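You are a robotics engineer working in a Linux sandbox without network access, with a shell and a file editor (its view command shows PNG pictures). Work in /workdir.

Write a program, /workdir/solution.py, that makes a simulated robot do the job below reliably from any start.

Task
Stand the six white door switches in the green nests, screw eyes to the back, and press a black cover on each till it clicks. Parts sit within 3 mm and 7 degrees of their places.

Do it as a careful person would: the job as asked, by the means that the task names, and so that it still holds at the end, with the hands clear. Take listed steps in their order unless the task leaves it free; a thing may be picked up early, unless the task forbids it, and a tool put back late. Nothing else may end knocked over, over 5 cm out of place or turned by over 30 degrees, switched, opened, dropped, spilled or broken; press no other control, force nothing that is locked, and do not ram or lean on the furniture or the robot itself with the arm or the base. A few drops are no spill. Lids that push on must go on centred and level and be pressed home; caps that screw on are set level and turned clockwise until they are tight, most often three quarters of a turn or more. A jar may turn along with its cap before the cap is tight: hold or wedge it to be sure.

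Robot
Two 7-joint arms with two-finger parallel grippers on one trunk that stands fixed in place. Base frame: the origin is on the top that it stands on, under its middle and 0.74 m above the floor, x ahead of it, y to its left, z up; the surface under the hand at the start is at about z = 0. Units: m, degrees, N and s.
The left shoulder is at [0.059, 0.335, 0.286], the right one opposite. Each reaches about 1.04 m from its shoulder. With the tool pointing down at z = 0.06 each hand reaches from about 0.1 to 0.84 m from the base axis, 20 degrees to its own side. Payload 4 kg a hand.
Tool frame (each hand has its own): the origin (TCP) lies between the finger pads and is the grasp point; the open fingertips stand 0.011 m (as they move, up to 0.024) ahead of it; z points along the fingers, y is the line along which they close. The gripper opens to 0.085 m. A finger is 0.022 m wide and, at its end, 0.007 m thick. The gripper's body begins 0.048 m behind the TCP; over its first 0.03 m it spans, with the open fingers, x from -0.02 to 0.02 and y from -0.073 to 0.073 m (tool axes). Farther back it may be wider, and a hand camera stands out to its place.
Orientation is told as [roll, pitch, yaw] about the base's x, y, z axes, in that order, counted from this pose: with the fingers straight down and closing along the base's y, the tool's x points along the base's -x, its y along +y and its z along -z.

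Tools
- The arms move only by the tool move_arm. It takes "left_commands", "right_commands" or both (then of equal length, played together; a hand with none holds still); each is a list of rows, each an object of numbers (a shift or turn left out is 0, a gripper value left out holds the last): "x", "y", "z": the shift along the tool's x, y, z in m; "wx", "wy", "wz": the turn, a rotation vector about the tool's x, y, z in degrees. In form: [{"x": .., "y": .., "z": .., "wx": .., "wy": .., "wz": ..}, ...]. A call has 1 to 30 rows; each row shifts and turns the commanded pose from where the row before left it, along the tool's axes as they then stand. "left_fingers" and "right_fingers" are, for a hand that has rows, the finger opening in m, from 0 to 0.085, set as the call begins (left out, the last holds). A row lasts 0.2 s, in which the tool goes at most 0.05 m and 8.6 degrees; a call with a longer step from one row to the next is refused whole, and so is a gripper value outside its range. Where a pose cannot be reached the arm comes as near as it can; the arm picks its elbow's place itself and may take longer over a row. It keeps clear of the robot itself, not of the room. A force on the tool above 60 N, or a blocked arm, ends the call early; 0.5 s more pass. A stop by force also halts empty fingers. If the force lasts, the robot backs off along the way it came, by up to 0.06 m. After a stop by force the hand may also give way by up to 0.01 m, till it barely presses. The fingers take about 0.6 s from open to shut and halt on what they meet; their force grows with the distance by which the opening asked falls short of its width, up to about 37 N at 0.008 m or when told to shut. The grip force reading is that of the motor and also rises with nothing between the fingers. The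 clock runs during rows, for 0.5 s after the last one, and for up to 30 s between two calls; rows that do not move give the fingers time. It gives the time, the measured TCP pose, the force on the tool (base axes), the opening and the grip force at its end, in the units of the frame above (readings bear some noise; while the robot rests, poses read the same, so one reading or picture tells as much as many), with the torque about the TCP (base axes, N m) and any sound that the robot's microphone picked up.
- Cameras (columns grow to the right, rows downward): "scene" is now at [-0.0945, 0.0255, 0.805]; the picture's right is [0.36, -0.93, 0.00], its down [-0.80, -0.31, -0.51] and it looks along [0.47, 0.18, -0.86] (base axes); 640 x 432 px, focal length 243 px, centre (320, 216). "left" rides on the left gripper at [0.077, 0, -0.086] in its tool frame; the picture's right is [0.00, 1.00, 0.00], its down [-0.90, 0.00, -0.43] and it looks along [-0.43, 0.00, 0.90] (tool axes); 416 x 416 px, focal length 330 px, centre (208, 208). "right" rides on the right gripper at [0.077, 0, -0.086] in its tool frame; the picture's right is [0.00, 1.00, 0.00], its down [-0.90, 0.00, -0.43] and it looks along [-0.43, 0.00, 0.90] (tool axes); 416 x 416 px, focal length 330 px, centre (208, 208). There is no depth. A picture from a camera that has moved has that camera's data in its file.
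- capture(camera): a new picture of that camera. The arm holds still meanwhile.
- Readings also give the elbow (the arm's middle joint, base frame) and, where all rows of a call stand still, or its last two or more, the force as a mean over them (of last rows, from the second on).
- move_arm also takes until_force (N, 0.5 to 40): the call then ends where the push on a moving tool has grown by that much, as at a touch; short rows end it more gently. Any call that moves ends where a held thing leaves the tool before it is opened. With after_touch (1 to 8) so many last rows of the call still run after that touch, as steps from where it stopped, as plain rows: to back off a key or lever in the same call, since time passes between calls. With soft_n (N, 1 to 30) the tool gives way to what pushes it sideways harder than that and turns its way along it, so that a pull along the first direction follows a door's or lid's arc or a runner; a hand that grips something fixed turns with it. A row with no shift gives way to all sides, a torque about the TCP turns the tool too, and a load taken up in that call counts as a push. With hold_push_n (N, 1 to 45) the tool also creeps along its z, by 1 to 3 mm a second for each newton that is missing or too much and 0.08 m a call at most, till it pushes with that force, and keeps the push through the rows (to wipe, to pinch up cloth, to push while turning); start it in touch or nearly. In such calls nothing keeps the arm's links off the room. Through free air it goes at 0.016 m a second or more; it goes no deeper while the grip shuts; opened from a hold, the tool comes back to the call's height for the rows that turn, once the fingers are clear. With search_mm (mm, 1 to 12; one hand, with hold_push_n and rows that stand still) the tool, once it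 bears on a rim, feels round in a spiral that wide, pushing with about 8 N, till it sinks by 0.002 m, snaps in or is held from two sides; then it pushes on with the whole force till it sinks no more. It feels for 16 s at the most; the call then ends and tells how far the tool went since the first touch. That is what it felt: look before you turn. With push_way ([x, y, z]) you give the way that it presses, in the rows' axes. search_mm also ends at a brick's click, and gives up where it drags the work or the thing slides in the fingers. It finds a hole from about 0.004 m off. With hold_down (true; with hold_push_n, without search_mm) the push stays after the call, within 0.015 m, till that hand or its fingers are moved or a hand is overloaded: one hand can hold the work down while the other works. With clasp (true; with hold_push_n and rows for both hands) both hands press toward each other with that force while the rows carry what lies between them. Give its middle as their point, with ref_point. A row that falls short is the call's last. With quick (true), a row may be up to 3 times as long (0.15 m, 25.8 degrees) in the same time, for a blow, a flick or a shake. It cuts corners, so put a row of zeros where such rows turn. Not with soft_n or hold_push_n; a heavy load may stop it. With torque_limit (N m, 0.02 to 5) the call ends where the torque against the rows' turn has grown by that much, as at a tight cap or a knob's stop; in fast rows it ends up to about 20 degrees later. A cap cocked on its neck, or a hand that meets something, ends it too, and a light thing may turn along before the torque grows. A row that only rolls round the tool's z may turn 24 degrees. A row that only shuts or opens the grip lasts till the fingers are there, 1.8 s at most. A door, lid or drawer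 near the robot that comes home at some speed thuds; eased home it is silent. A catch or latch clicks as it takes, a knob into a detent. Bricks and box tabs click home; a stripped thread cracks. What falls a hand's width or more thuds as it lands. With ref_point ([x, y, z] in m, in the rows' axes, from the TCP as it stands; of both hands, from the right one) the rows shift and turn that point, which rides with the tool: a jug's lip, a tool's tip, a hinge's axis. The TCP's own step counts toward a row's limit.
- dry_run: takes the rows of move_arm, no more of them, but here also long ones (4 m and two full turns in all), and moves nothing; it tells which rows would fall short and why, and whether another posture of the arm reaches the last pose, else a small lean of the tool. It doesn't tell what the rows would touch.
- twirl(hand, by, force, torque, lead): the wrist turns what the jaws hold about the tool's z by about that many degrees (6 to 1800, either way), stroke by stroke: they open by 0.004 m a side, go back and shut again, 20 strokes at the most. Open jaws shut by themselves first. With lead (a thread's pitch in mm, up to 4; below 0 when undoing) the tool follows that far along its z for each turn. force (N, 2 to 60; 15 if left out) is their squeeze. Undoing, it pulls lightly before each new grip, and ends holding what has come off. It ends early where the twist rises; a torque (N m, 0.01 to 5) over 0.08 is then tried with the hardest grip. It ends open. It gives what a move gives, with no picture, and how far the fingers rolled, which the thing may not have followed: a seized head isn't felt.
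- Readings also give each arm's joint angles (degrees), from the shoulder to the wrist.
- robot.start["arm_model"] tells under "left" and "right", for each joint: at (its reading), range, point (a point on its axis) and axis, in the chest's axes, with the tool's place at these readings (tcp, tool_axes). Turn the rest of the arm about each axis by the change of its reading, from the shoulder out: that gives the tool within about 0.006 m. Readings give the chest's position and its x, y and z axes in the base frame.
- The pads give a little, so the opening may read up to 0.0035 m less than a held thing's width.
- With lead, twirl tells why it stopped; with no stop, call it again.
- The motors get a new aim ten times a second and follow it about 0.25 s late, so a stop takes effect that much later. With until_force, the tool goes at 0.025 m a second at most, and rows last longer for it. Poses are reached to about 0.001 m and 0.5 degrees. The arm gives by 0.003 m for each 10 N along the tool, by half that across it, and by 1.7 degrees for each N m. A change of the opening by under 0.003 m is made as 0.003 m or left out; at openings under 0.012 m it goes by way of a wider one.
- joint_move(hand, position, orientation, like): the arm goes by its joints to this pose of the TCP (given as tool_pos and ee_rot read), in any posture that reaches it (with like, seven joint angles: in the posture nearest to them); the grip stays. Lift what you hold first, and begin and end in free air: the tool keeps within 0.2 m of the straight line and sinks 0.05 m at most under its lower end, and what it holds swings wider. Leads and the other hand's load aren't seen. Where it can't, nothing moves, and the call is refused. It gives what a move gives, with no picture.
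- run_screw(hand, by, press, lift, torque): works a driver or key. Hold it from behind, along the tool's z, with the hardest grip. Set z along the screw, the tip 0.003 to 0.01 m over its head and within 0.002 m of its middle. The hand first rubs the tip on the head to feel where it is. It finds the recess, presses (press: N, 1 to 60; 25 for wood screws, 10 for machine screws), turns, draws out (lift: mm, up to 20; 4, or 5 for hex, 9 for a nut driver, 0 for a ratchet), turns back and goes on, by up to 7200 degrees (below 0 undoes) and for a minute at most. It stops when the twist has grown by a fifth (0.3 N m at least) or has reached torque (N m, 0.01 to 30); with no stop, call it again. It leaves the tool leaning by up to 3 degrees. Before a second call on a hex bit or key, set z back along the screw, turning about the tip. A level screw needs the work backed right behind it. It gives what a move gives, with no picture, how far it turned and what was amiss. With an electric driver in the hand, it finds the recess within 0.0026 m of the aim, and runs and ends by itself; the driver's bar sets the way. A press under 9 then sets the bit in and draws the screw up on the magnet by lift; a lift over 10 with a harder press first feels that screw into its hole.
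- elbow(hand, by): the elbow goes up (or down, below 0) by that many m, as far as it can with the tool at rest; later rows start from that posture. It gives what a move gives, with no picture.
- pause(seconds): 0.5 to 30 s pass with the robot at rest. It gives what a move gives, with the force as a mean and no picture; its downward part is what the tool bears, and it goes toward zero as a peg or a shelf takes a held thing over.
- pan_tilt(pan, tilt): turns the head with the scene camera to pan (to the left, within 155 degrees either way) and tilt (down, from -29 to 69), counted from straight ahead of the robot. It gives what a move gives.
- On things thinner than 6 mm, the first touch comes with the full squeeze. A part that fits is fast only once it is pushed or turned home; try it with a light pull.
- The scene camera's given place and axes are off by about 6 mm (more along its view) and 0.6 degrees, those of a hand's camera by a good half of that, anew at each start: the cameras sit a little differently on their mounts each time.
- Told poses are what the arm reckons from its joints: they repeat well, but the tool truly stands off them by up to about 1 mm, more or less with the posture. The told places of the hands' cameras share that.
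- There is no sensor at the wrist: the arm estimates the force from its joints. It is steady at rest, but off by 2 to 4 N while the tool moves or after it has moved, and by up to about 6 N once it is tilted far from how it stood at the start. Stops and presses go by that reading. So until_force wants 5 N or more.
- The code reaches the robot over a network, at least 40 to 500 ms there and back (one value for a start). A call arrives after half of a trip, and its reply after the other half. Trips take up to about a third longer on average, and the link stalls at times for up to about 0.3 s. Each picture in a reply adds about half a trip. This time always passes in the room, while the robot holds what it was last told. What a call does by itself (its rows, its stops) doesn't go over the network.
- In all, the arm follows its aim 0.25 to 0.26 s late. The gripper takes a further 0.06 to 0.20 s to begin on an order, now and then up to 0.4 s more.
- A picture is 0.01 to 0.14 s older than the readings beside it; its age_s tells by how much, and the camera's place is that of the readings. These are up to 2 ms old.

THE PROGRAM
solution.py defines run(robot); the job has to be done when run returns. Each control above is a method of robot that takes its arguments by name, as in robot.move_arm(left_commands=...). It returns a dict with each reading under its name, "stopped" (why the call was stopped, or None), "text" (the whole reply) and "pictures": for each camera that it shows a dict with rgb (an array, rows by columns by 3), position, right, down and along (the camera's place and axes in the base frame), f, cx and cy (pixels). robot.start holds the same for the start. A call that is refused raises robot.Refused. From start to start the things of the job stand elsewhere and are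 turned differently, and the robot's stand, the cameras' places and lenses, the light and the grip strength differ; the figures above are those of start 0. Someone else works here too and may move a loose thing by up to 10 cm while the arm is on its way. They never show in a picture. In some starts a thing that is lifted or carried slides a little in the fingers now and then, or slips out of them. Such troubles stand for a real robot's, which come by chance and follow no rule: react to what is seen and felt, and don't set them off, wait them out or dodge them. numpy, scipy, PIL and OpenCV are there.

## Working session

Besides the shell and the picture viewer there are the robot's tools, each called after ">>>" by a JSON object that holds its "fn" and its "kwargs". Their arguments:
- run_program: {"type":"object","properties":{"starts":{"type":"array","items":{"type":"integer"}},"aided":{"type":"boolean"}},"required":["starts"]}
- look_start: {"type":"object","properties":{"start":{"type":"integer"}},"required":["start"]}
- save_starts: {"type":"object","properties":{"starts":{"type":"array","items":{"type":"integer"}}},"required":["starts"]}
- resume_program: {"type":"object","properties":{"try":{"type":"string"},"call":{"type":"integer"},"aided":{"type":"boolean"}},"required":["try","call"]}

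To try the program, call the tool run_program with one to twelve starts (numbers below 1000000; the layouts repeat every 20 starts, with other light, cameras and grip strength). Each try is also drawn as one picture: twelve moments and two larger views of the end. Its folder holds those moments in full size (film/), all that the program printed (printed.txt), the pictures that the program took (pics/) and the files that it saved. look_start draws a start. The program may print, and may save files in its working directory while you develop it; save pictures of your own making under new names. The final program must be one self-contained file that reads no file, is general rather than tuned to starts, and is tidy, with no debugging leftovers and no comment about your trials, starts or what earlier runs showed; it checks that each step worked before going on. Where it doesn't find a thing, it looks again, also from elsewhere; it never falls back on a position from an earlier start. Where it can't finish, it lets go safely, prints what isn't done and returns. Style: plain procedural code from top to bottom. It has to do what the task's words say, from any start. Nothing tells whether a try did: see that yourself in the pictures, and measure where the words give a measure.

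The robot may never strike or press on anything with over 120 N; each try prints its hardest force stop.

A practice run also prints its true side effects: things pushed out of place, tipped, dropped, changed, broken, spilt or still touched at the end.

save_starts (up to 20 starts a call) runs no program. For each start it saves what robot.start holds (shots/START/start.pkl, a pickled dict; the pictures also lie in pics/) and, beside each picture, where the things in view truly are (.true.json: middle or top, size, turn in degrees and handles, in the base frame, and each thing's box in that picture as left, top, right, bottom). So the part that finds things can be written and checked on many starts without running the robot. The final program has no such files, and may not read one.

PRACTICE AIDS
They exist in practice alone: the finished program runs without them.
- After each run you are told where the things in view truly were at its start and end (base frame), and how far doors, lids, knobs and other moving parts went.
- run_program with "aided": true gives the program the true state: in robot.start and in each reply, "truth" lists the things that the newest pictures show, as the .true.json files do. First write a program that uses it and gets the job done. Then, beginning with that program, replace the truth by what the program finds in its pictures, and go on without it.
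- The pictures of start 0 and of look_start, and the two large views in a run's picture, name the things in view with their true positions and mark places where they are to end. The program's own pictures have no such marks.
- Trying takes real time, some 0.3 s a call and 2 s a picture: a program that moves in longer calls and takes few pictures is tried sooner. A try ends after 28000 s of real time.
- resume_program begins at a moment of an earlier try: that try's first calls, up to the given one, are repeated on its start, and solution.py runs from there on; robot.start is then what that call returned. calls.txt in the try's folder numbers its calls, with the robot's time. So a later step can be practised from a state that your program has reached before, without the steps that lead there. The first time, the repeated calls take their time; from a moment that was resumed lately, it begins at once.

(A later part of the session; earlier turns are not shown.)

View /workdir/v/sheet0.png

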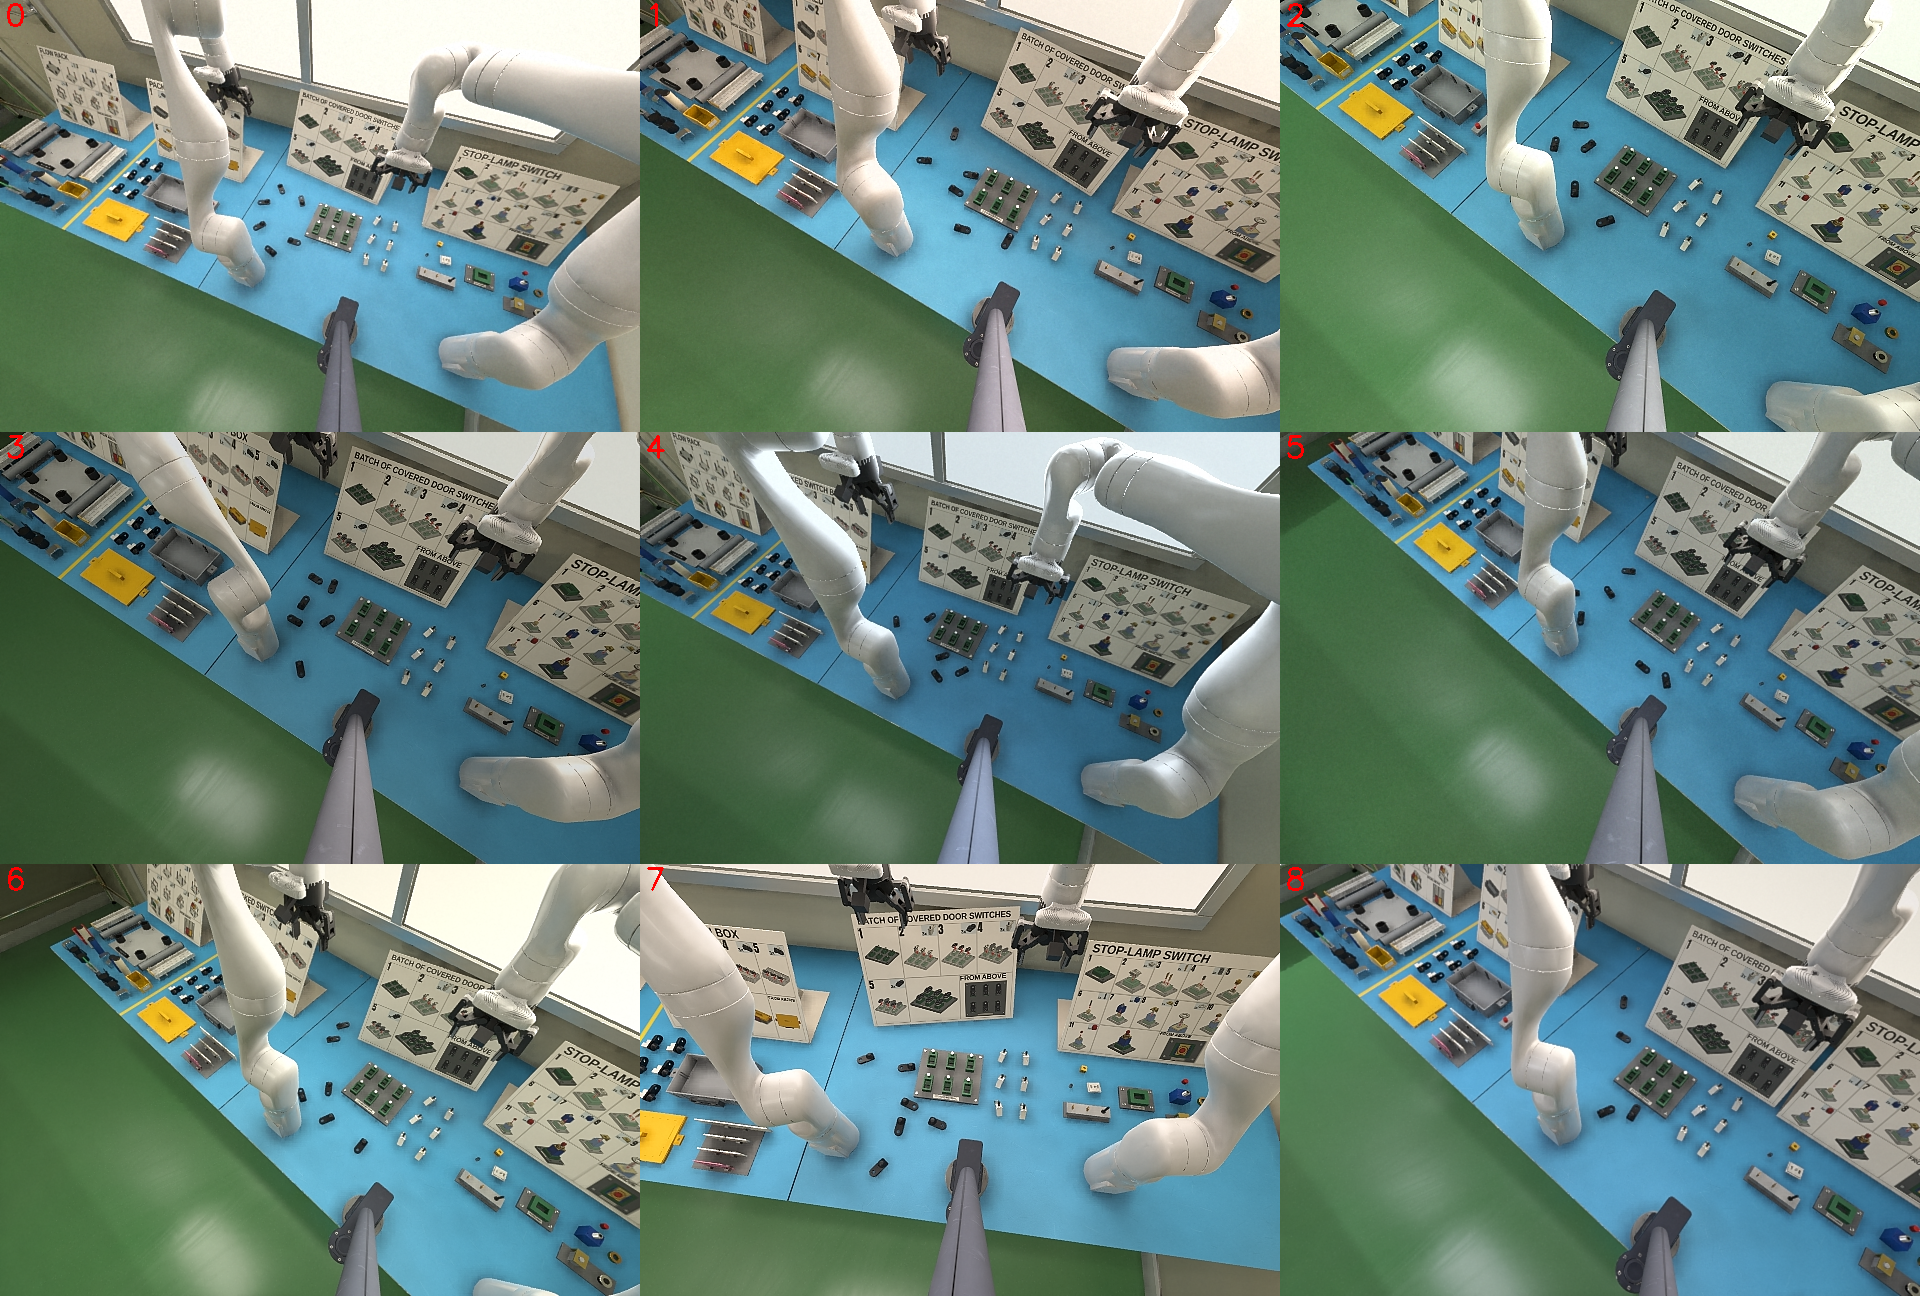

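View /workdir/v/sheet1.png

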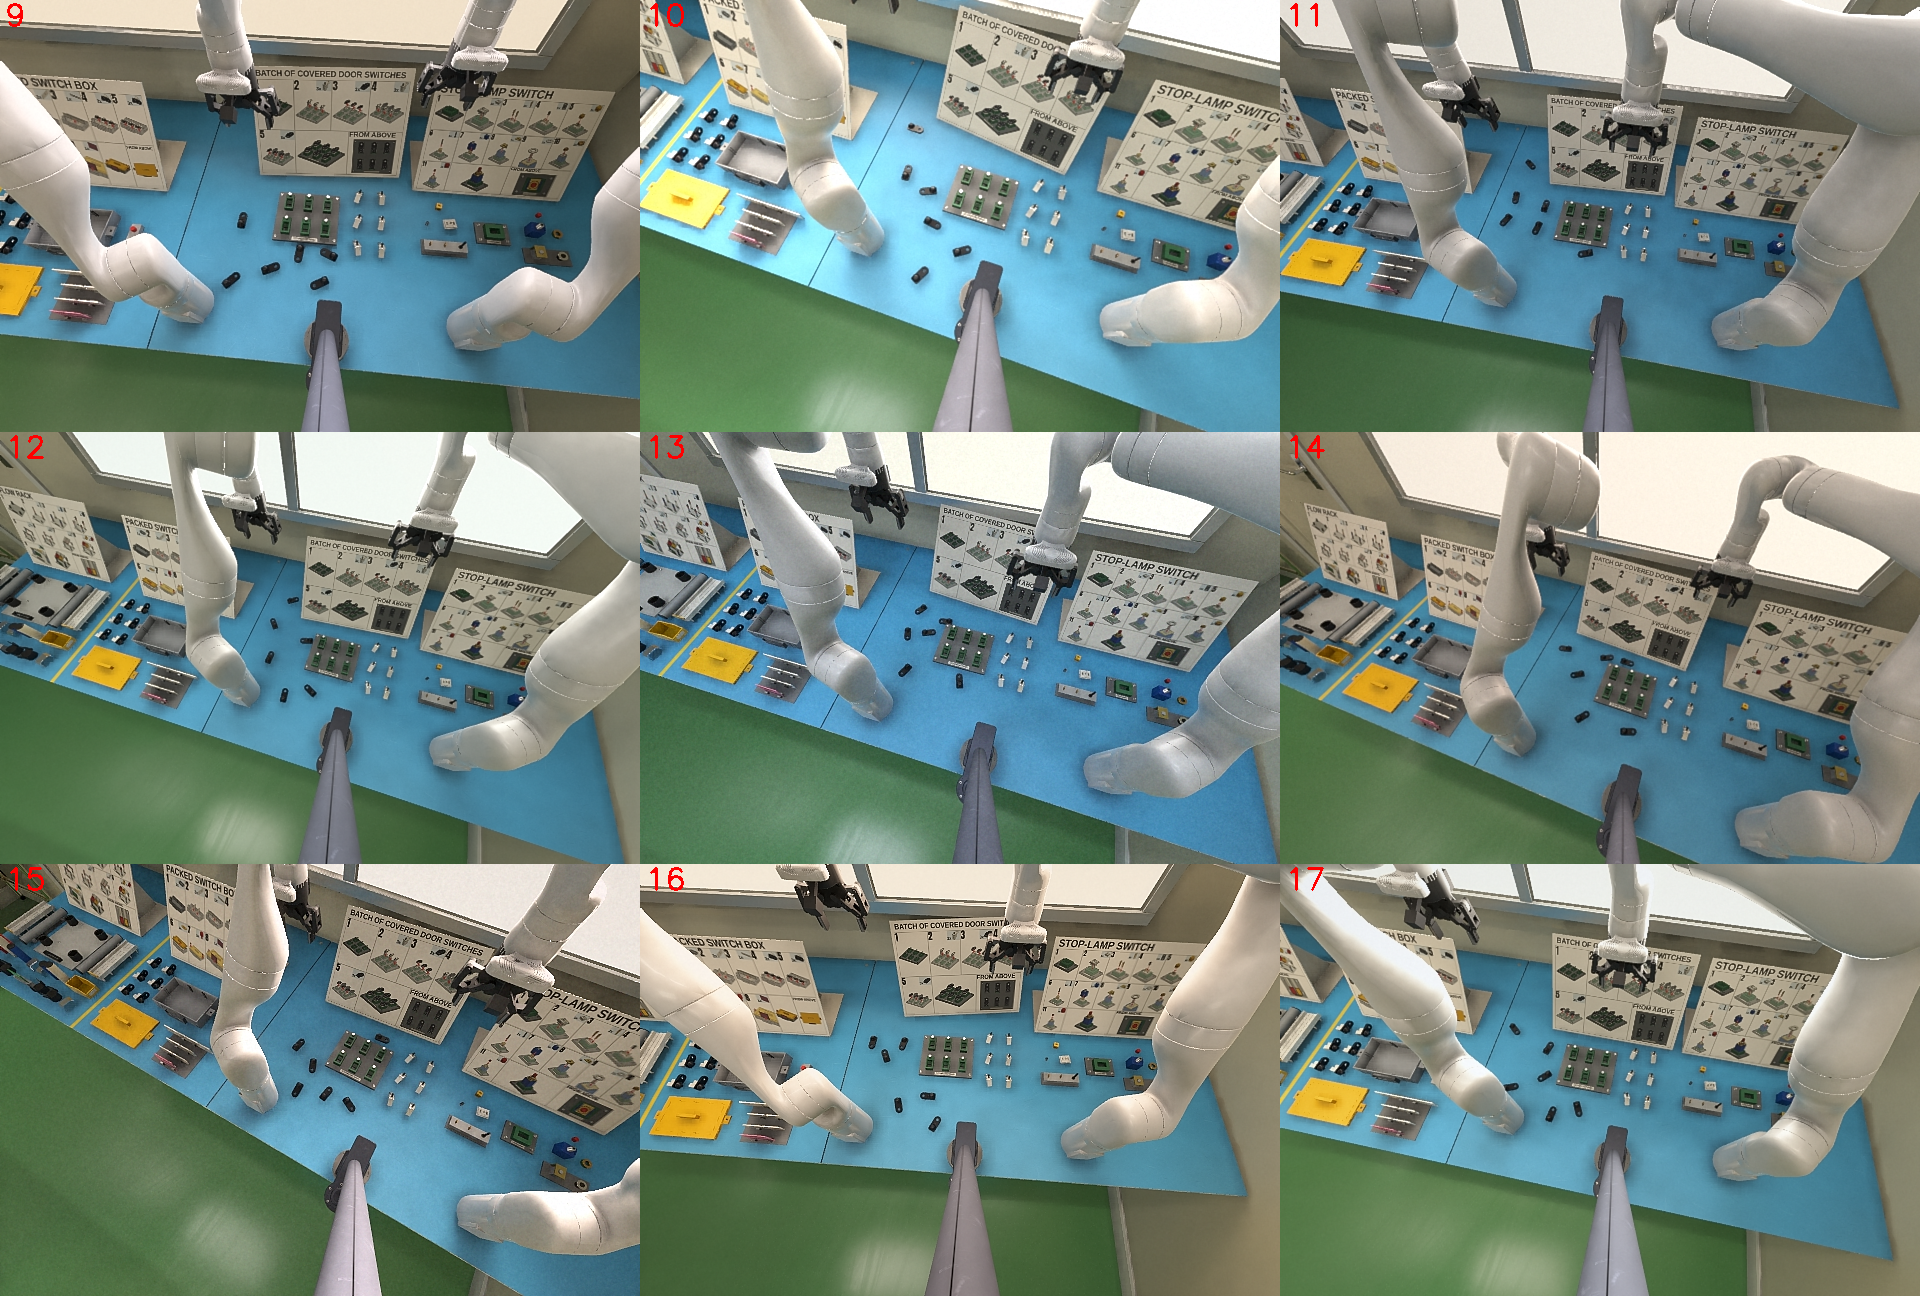

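```bash
cd /workdir; cat > lib0.py <<'EOF'
import math, pickle
import numpy as np, cv2
from scipy.spatial.transform import Rotation as Rot
R0 = np.diag([-1.0, 1.0, -1.0])
def rot_of(rpy): return Rot.from_euler('xyz', rpy, degrees=True).as_matrix() @ R0
def rpy_of(R): return Rot.from_matrix(R @ R0).as_euler('xyz', degrees=True)
S = {}
def init(robot):
    S['robot']=robot; S['last']=robot.start; S['n']=0; S['log']=[]
    for h in ('left','right'):
        S[h]=(np.array(robot.start[h+'_tool_pos']), rot_of(robot.start[h+'_ee_rot']))
def pose(h):
    r=S['last']; return np.array(r[h+'_tool_pos']), rot_of(r[h+'_ee_rot'])
def rows_to(p0,Ra,p1,Rb,step=0.04,turn=8.0):
    rv=Rot.from_matrix(Ra.T@Rb).as_rotvec()
    n=max(1,int(math.ceil(np.linalg.norm(p1-p0)/step)),int(math.ceil(np.degrees(np.linalg.norm(rv))/turn)))
    rows=[];R=Ra.copy()
    for i in range(n):
        d=R.T@((p1-p0)/n); w=np.degrees(rv/n)
        rows.append(dict(x=d[0],y=d[1],z=d[2],wx=w[0],wy=w[1],wz=w[2]))
        R=R@Rot.from_rotvec(rv/n).as_matrix()
    return [{k:float(v) for k,v in r.items()} for r in rows]
def go(h,p,R,fingers=None,step=0.04,turn=8.0,frm=None,**kw):
    p0,Ra=pose(h) if frm is None else frm
    rows=rows_to(p0,Ra,np.array(p,float),R,step,turn)
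    for i in range(0,len(rows),30):
        a={h+'_commands':rows[i:i+30]}
        if fingers is not None: a[h+'_fingers']=fingers
        r=S['robot'].move_arm(**a,**kw); S['last']=r
    pp,RR=pose(h)
    print('go',h,np.round(p,4),np.round(rpy_of(R),1),'err',np.round((pp-p)*1000,1),round(np.degrees(Rot.from_matrix(R.T@RR).magnitude()),2),'F',r[h+'_contact_force'],'w',r[h+'_grip_width'],r[h+'_grasp_force'],r['stopped'],list(r.get('pictures',{})),r['t'])
    return r
def snap(cam,name):
    r=S['robot'].capture(camera=cam)
    pic=dict(r['pictures'][cam]); pic['truth']=r.get('truth')
    for k,v in r.items():
        if k.startswith(cam+'_'): pic[k[len(cam)+1:]]=v
    pickle.dump(pic,open(f'{name}.pkl','wb'))
    return pic
CAMP=np.array([0.077,0,-0.086]); CAMD=np.array([-0.4305,0,0.9026])
def view(h,target,R,dist,name,fingers=None):
    p=np.array(target)-R@(CAMP+CAMD*dist)
    go(h,p,R,fingers); return snap(h,name)
EOF
cat lib0.py > solution.py; cat >> solution.py <<'EOF'
def run(robot):
    init(robot)
    print(robot.start.keys())
    r=go('right',[0.33,0.14,0.25],rot_of([0,-25,0]))
    print(r['text']); print({k:v for k,v in r.items() if k not in('pictures','text')})
    view('right',[0.53,0.16,0.15],rot_of([0,-35,0]),0.33,'leaf0')
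    view('right',[0.53,0.22,0.19],rot_of([0,-35,0]),0.22,'leaf1')
    view('right',[0.53,0.08,0.19],rot_of([0,-35,0]),0.22,'leaf2')
    view('right',[0.48,0.08,0.07],rot_of([0,-30,0]),0.2,'leaf3')
    view('right',[0.50,0.22,0.07],rot_of([0,-30,0]),0.2,'leaf4')
    view('right',[0.325,0.12,0.02],rot_of([0,0,0]),0.24,'fix0')
    view('right',[0.29,0.068,0.02],rot_of([0,0,0]),0.15,'fix1')
    view('right',[0.29,0.068,0.02],rot_of([0,25,0]),0.15,'fix2')
    view('right',[0.29,0.068,0.02],rot_of([0,-20,0]),0.16,'fix3')
    view('right',[0.29,0.068,0.02],rot_of([0,-20,90]),0.16,'fix4')
    view('right',[0.29,0.068,0.02],rot_of([0,0,90]),0.15,'fix5')
    view('right',[0.242,-0.076,0.012],rot_of([0,0,90]),0.14,'sw0')
    view('right',[0.242,-0.076,0.012],rot_of([0,-35,90]),0.14,'sw1')
    view('right',[0.242,-0.076,0.012],rot_of([0,-15,130]),0.14,'sw2')
    view('right',[0.242,-0.076,0.012],rot_of([0,-15,45]),0.14,'sw3')
    view('right',[0.242,-0.076,0.012],rot_of([0,0,0]),0.14,'sw4')
    view('right',[0.242,-0.076,0.012],rot_of([0,25,0]),0.14,'sw5')
    view('right',[0.242,-0.076,0.012],rot_of([0,43,0]),0.14,'sw6')
    go('right',[0.3,-0.15,0.25],rot_of([0,0,0]))
    go('left',[0.35,0.35,0.27],rot_of([0,0,0]))
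    view('left',[0.381,0.287,0.008],rot_of([0,0,33]),0.14,'co0')
    view('left',[0.381,0.287,0.008],rot_of([0,25,33]),0.13,'co1')
    view('left',[0.381,0.287,0.008],rot_of([0,-30,-57]),0.14,'co2')
    view('left',[0.381,0.287,0.008],rot_of([0,0,-57]),0.14,'co3')
    view('left',[0.32,0.422,0.008],rot_of([0,0,-63]),0.14,'co4')
    go('left',[0.35,0.35,0.27],rot_of([0,0,0]))
EOF
```

```text
(no output)
```

>>> {"fn": "run_program", "kwargs": {"starts": [0], "aided": true}}

```text
start 0: the program ran to its end; ended at 74 s after 50 calls; force stops 0; side effects: none; picture: runs/002_start0/film.png
truly, at the start (base frame, m): white door switch middle [0.242, -0.011, 0.008], turned 13.0 degrees; white door switch middle [0.242, -0.076, 0.008], turned 1.0 degrees; white door switch middle [0.322, -0.013, 0.008], turned -20.0 degrees; white door switch middle [0.322, -0.076, 0.008], turned -4.0 degrees; white door switch middle [0.402, -0.013, 0.008], turned -20.0 degrees; white door switch middle [0.402, -0.076, 0.008], turned 7.0 degrees; black switch cover middle [0.402, 0.386, 0.008], turned -137.0 degrees; black switch cover middle [0.221, 0.388, 0.008], turned 145.0 degrees; black switch cover middle [0.32, 0.422, 0.008], turned 117.0 degrees; black switch cover middle [0.381, 0.287, 0.008], turned 33.0 degrees; black switch cover middle [0.211, 0.242, 0.008], turned -86.0 degrees; black switch cover middle [0.149, 0.305, 0.008], turned 71.0 degrees; fifth switch plunger middle [0.405, -0.014, 0.031], slid to 0.0 (shut 0.0, open 0.008); third switch plunger middle [0.325, -0.014, 0.031], slid to 0.0 (shut 0.0, open 0.008); sixth switch plunger middle [0.406, -0.075, 0.031], slid to 0.0 (shut 0.0, open 0.008); fourth switch plunger middle [0.326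, -0.076, 0.031], slid to 0.0 (shut 0.0, open 0.008)
truly, at the end (base frame, m): white door switch middle [0.242, -0.011, 0.008], turned 13.0 degrees; white door switch middle [0.242, -0.076, 0.008], turned 1.0 degrees; white door switch middle [0.322, -0.013, 0.008], turned -20.0 degrees; white door switch middle [0.322, -0.076, 0.008], turned -4.0 degrees; white door switch middle [0.402, -0.013, 0.008], turned -20.0 degrees; white door switch middle [0.402, -0.076, 0.008], turned 7.0 degrees; black switch cover middle [0.402, 0.386, 0.008], turned -137.0 degrees; black switch cover middle [0.221, 0.388, 0.008], turned 145.0 degrees; black switch cover middle [0.32, 0.422, 0.008], turned 117.0 degrees; black switch cover middle [0.381, 0.287, 0.008], turned 33.0 degrees; black switch cover middle [0.211, 0.242, 0.008], turned -86.0 degrees; black switch cover middle [0.149, 0.305, 0.008], turned 71.0 degrees; fourth switch plunger middle [0.326, -0.076, 0.031], slid to 0.0 (shut 0.0, open 0.008); second switch plunger middle [0.246, -0.076, 0.031], slid to 0.0 (shut 0.0, open 0.008); brass contact middle [0.263, -0.203, 0.02], turned -90.0 degrees; brass contact middle [0.263, -0.241, 0.02], turned -90.0 degrees
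truly, parts that move: fifth switch plunger slides from 0 (shut) to 8 (open) mm: 0 at the start, 0 to 0 on the way, 0 at the end; third switch plunger slides from 0 (shut) to 8 (open) mm: 0 at the start, 0 to 0 on the way, 0 at the end; sixth switch plunger slides from 0 (shut) to 8 (open) mm: 0 at the start, 0 to 0 on the way, 0 at the end; fourth switch plunger slides from 0 (shut) to 8 (open) mm: 0 at the start, 0 to 0 on the way, 0 at the end; first cover tip slides from 0 (shut) to 4 (open) mm: 0 at the start, 0 to 0 on the way, 0 at the end; fourth cover tip slides from 0 (shut) to 4 (open) mm: 0 at the start, 0 to 0 on the way, 0 at the end; first switch plunger slides from 0 (shut) to 8 (open) mm: 0 at the start, 0 to 0 on the way, 0 at the end; fifth cover tip slides from 0 (shut) to 4 (open) mm: 0 at the start, 0 to 0 on the way, 0 at the end
.7, 0.9, 0.3] w 0.0851 0.1 None [] 13.6
go right [0.2987 0.12   0.1506] [0. 0. 0.] err [ 0.1  0.6 -0.6] 0.37 F [1.5, 0.2, -0.6] w 0.0851 0.2 None [] 16.9
go right [0.3024 0.068  0.0694] [0. 0. 0.] err [-0.7 -0.2 -0.1] 0.4 F [0.9, 0.5, 0.0] w 0.0851 0.1 None [] 19.1
go right [0.3221 0.068  0.0595] [ 0. 25.  0.] err [0.3 0.8 0.4] 0.28 F [-0.7, 0.5, -1.6] w 0.0851 0.1 None [] 21.6
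go right [0.2777 0.068  0.0777] [  0. -20.   0.] err [-0.5  0.1 -0.2] 0.28 F [2.3, 0.2, 0.6] w 0.0851 0.0 None [] 24.4
go right [0.29   0.0557 0.0777] [  0. -20.  90.] err [ 0.3 -0.4  0.1] 0.57 F [1.1, -0.6, 0.0] w 0.0851 0.0 None [] 28.4
go right [0.29   0.0804 0.0694] [ 0.  0. 90.] err [-0.2  0.1 -0.3] 0.28 F [0.6, 0.0, 0.5] w 0.0851 0.0 None [] 30.6
go right [ 0.242  -0.0593  0.0524] [ 0.  0. 90.] err [ 0.5 -0.1  0.3] 0.22 F [-0.4, 1.2, 0.5] w 0.0851 0.1 None [] 32.9
go right [ 0.242  -0.0854  0.0547] [  0. -35.  90.] err [ 0.6  9.4 -1. ] 13.0 F [0.7, -0.2, 0.5] w 0.0851 0.1 None [] 36.3
go right [ 0.2383 -0.0716  0.0553] [  0. -15. 130.] err [-0.9 -0.2  0.4] 0.32 F [0.3, -0.6, -0.5] w 0.0851 0.0 None [] 40.7
go right [ 0.246  -0.072   0.0553] [  0. -15.  45.] err [ 1.1  1.1 -0. ] 0.57 F [0.6, -0.1, 0.7] w 0.0851 0.1 None [] 44.5
go right [ 0.2587 -0.076   0.0524] [0. 0. 0.] err [-0.5 -0.6 -0.1] 0.14 F [-0.2, 1.0, 0.5] w 0.0851 0.0 None [] 47.2
go right [ 0.2742 -0.076   0.0415] [ 0. 25.  0.] err [-0.1  1.   0.2] 0.38 F [-1.6, 0.6, -0.8] w 0.0851 0.1 None [] 49.5
go right [ 0.2818 -0.076   0.0301] [ 0. 43.  0.] err [ 0.7 -0.6  0.2] 0.2 F [-0.5, 2.3, -2.1] w 0.0851 0.1 None [] 51.6
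go right [ 0.3  -0.15  0.25] [0. 0. 0.] err [-0.5  1.   0.5] 0.3 F [0.8, 2.0, -1.0] w 0.0851 0.0 None [] 54.3
go left [0.35 0.35 0.27] [0. 0. 0.] err [0.  0.3 0.4] 0.25 F [-0.6, 0.3, 0.4] w 0.0851 0.0 None [] 56.6
go left [0.395  0.2961 0.0484] [ 0.  0. 33.] err [-43.7  54.4 218. ] 32.9 F [-0.3, 0.8, -0.2] w 0.0851 0.0 None [] 58.1
go left [0.4081 0.3046 0.0275] [ 0. 25. 33.] err [-0.3 -1.  -0.2] 0.47 F [0.5, -0.7, -0.8] w 0.0851 0.0 None [] 61.3
go left [0.3779 0.2918 0.0513] [ -0. -30. -57.] err [ 0.6 -0.2  0.8] 0.1 F [-1.5, 0.5, 0.5] w 0.0851 0.1 None [] 65.8
go left [0.3901 0.273  0.0484] [  0.   0. -57.] err [-0.  -0.4  0.6] 0.3 F [0.4, 0.5, -0.2] w 0.0851 0.1 None [] 68.8
go left [0.3276 0.4071 0.0484] [  0.   0. -63.] err [-1.1 -0.1 -0.2] 0.17 F [-1.0, 0.5, -0.6] w 0.0851 0.1 None [] 71.1
go left [0.35 0.35 0.27] [0. 0. 0.] err [ 1.2 -0.1 -0.5] 0.24 F [-0.2, -0.6, -0.1] w 0.0851 0.0 None [] 74.2
```

```bash
cd /workdir; ls runs/002_start0 runs/002_start0/*/ | head -100; head -c 4500 runs/002_start0/printed.txt; cat runs/002_start0/calls.txt | cut -c1-200 | head -8
```

```text
runs/002_start0:
calls.txt
co0.pkl
co1.pkl
co2.pkl
co3.pkl
co4.pkl
film
film.png
fix0.pkl
fix1.pkl
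fix2.pkl
fix3.pkl
fix4.pkl
fix5.pkl
leaf0.pkl
leaf1.pkl
leaf2.pkl
leaf3.pkl
leaf4.pkl
pics
printed.txt
solution.py
sw0.pkl
sw1.pkl
sw2.pkl
sw3.pkl
sw4.pkl
sw5.pkl
sw6.pkl

runs/002_start0/film/:
00_0s.png
01_5s.png
02_11s.png
03_22s.png
04_28s.png
05_36s.png
06_44s.png
07_50s.png
08_57s.png
09_69s.png
10_74s.png
11_74s.png

runs/002_start0/pics/:
000_left.json
000_left.png
000_right.json
000_right.png
000_scene.json
000_scene.png
003_right.json
003_right.png
005_right.json
005_right.png
008_right.json
008_right.png
011_right.json
011_right.png
013_right.json
013_right.png
016_right.json
016_right.png
018_right.json
018_right.png
020_right.json
020_right.png
023_right.json
023_right.png
026_right.json
026_right.png
028_right.json
028_right.png
030_right.json
030_right.png
033_right.json
033_right.png
035_right.json
035_right.png
038_right.json
038_right.png
040_right.json
040_right.png
042_right.json
042_right.png
045_right.json
045_right.png
050_left.json
050_left.png
052_left.json
052_left.png
055_left.json
055_left.png
058_left.json
058_left.png
060_left.json
060_left.png
dict_keys(['stopped', 'text', 't', 'left_tool_pos', 'left_ee_rot', 'left_contact_force', 'left_ft_torque', 'left_grip_width', 'left_grasp_force', 'left_joint angles', 'left_elbow', 'right_tool_pos', 'right_ee_rot', 'right_contact_force', 'right_ft_torque', 'right_grip_width', 'right_grasp_force', 'right_joint angles', 'right_elbow', 'chest position', 'chest axes', 'head pan, tilt', 'truth', 'pictures', 'arm_model'])
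go right [0.33 0.14 0.25] [  0. -25.   0.] err [-0.3  0.1  0.2] 0.38 F [1.9, 0.1, 0.9] w 0.0851 0.1 None [] 1.5
t: 1.5
left_tool_pos: [0.4958, 0.5658, 0.2569]
left_ee_rot: [0.0, 0.0, 0.1]
left_contact_force: [-0.3, 0.0, 0.0]
left_ft_torque: [0.02, -0.03, -0.03]
left_grip_width: 0.0851
left_grasp_force: 0.0
left_joint angles: [-10.9, 28.9, 28.8, 80.2, -14.1, 74.4, -139.7]
left_elbow: [0.2609, 0.3749, 0.6531]
right_tool_pos: [0.3297, 0.1401, 0.2502]
right_ee_rot: [-0.3, -24.8, 0.3]
right_contact_force: [1.9, 0.1, 0.9]
right_ft_torque: [-0.01, 0.36, -0.06]
right_grip_width: 0.0851
right_grasp_force: 0.1
right_joint angles: [73.7, 28.8, 0.7, 84.3, 26.7, 62.3, 95.4]
right_elbow: [0.1219, -0.137, 0.654]
right joints allow a turn about the tool's z of: [290.0, -90.0]
chest position: [-0.0001, -0.0, 0.286]
chest axes: [[1.0, 0.0, 0.0], [0.0, 1.0, 0.0], [0.0, 0.0, 1.0]]
head pan, tilt: [21.3, 59.4]
{'stopped': None, 't': 1.5, 'left_tool_pos': [0.4958, 0.5658, 0.2569], 'left_ee_rot': [0.0, 0.0, 0.1], 'left_contact_force': [-0.3, 0.0, 0.0], 'left_ft_torque': [0.02, -0.03, -0.03], 'left_grip_width': 0.0851, 'left_grasp_force': 0.0, 'left_joint angles': [-10.9, 28.9, 28.8, 80.2, -14.1, 74.4, -139.7], 'left_elbow': [0.2609, 0.3749, 0.6531], 'right_tool_pos': [0.3297, 0.1401, 0.2502], 'right_ee_rot': [-0.3, -24.8, 0.3], 'right_contact_force': [1.9, 0.1, 0.9], 'right_ft_torque': [-0.01, 0.36, -0.06], 'right_grip_width': 0.0851, 'right_grasp_force': 0.1, 'right_joint angles': [73.7, 28.8, 0.7, 84.3, 26.7, 62.3, 95.4], 'right_elbow': [0.1219, -0.137, 0.654], "right joints allow a turn about the tool's z of": [290.0, -90.0], 'chest position': [-0.0001, -0.0, 0.286], 'chest axes': [[1.0, 0.0, 0.0], [0.0, 1.0, 0.0], [0.0, 0.0, 1.0]], 'head pan, tilt': [21.3, 59.4], 'truth': [{'name': 'white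 door switch', 'centre': [0.242, -0.011, 0.008], 'size': [0.045, 0.018, 0.028], 'yaw': 13.0, 'tilt': 43, 'foot_top_z': [-0.018, 0.033]}, {'name': 'white door switch', 'centre': [0.242, -0.076, 0.008], 'size': [0.045, 0.018, 0.028], 'yaw': 1.0, 'tilt': 43, 'foot_top_z': [-0.018, 0.033]}, {'name': 'white door switch', 'centre': [0.322, -0.013, 0.008], 'size': [0.045, 0.018, 0.028], 'yaw': -20.0, 'tilt': 43, 'foot_top_z': [-0.018, 0.033]}, {'name': 'white door switch', 'centre': [0.322, -0.076, 0.008], 'size': [0.045, 0.018, 0.028], 'yaw': -4.0, 'tilt': 43, 'foot_top_z': [-0.018, 0.033]}, {'name': 'white door switch', 'centre': [0.402, -0.013, 0.008], 'size': [0.045, 0.018, 0.028], 'yaw': -20.0, 'tilt': 43, 'foot_top_z': [-0.018, 0.033]}, {'name': 'white door switch', 'centre': [0.402, -0.076, 0.008], 'size': [0.045, 0.018, 0.028], 'yaw': 7.0, 'tilt': 43, 'foot_top_z': [-0.018, 0.033]}, {'name': 'black switch cover', 'centre': [0.402, 0.386, 0.008], 'size': [0.05, 0.022, 0.015], 'yaw': -137.0, 'tilt': 0, 'foot_top_z': [0.0, 0.015]}, {'name': 'black switch cover', 'centre': [0.221, 0.388, 0.008], 'size': [0.05, 0.022, 0.015], 'yaw': 145.0, 'tilt': 0, 'foot_top_z': [0.0, 0.015]}, {'name': 'black switch cover', 'centre': [0.32, 0.422, 0.008], 'size': [0.05, 0.022, 0.015], 'yaw': 117.0, 'tilt': 0, 'foot_top_z': [0.0, 0.015]}, {'name': 'black switch cover', 'centre': [0.381, 0.287, 0.008], 'size': [0.05, 0.022, 0.015], 'yaw': 33.0, 'tilt': 0, 'foot_top_z': [0.0, 0.015]}, {'name': 'black switch cover', 'centre': [0.211, 0.242, 0.008], 'size': [0.05, 0.022, 0.015], 'yaw': -86.0, 'tilt': 0, 'foot_top_z': [0.0, 0.015]}, {'name': 'black switch cover', 'centre': [0.149, 0.305, 0.008], 'size': [0.05, 0.022, 0.015], 'yaw': 71.0, 'tilt': 0, 'foot_top_z': [0.0, 0.015]}, {'name': 'leaflet',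 'centre': [0.466, 0.76, 0.133], 'size': [0.42, 0.193, 0.265], 'yaw': -90.0, 'tilt': 0, 'foot_top_z': [0.0, 0.265]}, {'name': 'third switch plunger', 'centre': [0.325, -0.014, 0.031], 'handles': [[0.329, -0.015, 0.035]], 'moves': 'slides', 'axis': [-0.64, 0.23, -0.73], 'now': 0.0, 'shut_open': [0.0, 0.008]}, {'name': 'fifth switch plunger', 'centre': [0.405, -0.014, 0.031], 'handles': [[0.409, -0.015, 0.035]], 'moves': 'slides', 'axis': [-0.64, 0.23, -0.73], 'now': 0.0, 'sh1 1.5 s move_arm
2 2.9 s move_arm
3 3.3 s capture
4 5.0 s move_arm
5 5.4 s capture
6 8.1 s move_arm
7 8.5 s capture
8 10.5 s move_arm
```

```bash
cd /workdir; cat > sheet.py <<'EOF'
import sys,pickle,cv2,numpy as np
def load(p):
    if p.endswith('.pkl'): return pickle.load(open(p,'rb'))['rgb'][...,::-1].copy()
    return cv2.imread(p)
def sheet(paths,out,cols=3,sc=1.5,crop=None,gamma=1.0,rot=False):
    ims=[]
    for p in paths:
        im=load(p)
        if crop: im=im[crop[1]:crop[3],crop[0]:crop[2]]
        im=(255*(im/255.)**gamma).astype(np.uint8)
        if rot: im=im[::-1,::-1]
        im=cv2.resize(im,None,fx=sc,fy=sc,interpolation=cv2.INTER_CUBIC)
        cv2.putText(im,p.split('/')[-1][:-4],(3,15),0,0.5,(0,0,255),1)
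        ims.append(im)
    while len(ims)%cols: ims.append(np.zeros_like(ims[0]))
    cv2.imwrite(out,np.vstack([np.hstack(ims[i:i+cols]) for i in range(0,len(ims),cols)]))
EOF
python3 -c "
from sheet import *
d='runs/002_start0/'
sheet([d+f'leaf{i}.pkl' for i in range(5)],'v/a.png',3,1.5,gamma=0.7,rot=True)
sheet([d+f'fix{i}.pkl' for i in range(6)],'v/b.png',3,1.5,gamma=0.7)
sheet([d+f'sw{i}.pkl' for i in range(7)],'v/c.png',4,2.5,crop=(118,118,298,298),gamma=0.7)
sheet([d+f'co{i}.pkl' for i in range(1,5)],'v/d.png',2,3.5,crop=(118,118,298,298),gamma=0.6)
"; grep ^go runs/002_start0/printed.txt | head -7; sed -n 44,50p runs/002_start0/calls.txt
```

```text
go right [0.33 0.14 0.25] [  0. -25.   0.] err [-0.3  0.1  0.2] 0.38 F [1.9, 0.1, 0.9] w 0.0851 0.1 None [] 1.5
go right [0.3552 0.16   0.2862] [  0. -35.   0.] err [-0.1 -0.3  0.1] 0.47 F [2.2, 0.1, 0.5] w 0.0851 0.1 None [] 2.9
go right [0.4509 0.22   0.2721] [  0. -35.   0.] err [ 1.3  0.  -0.6] 0.22 F [2.3, 1.1, 1.7] w 0.0851 0.1 None [] 5.0
go right [0.4509 0.08   0.2721] [  0. -35.   0.] err [-0.9  0.1  0.3] 0.19 F [2.1, 1.0, 2.2] w 0.0851 0.1 None [] 8.1
go right [0.4249 0.08   0.1473] [  0. -30.   0.] err [ 0.4  0.8 -0.4] 0.22 F [1.7, 0.2, 1.4] w 0.0851 0.1 None [] 10.5
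go right [0.4449 0.22   0.1473] [  0. -30.   0.] err [-0.4 -0.8  0.5] 0.26 F [1.7, 0.9, 0.3] w 0.0851 0.1 None [] 13.6
go right [0.2987 0.12   0.1506] [0. 0. 0.] err [ 0.1  0.6 -0.6] 0.37 F [1.5, 0.2, -0.6] w 0.0851 0.2 None [] 16.9
44 65.8 s move_arm
45 66.2 s capture
46 68.8 s move_arm
47 69.2 s capture
48 71.1 s move_arm
49 71.5 s capture
50 74.2 s move_arm
```

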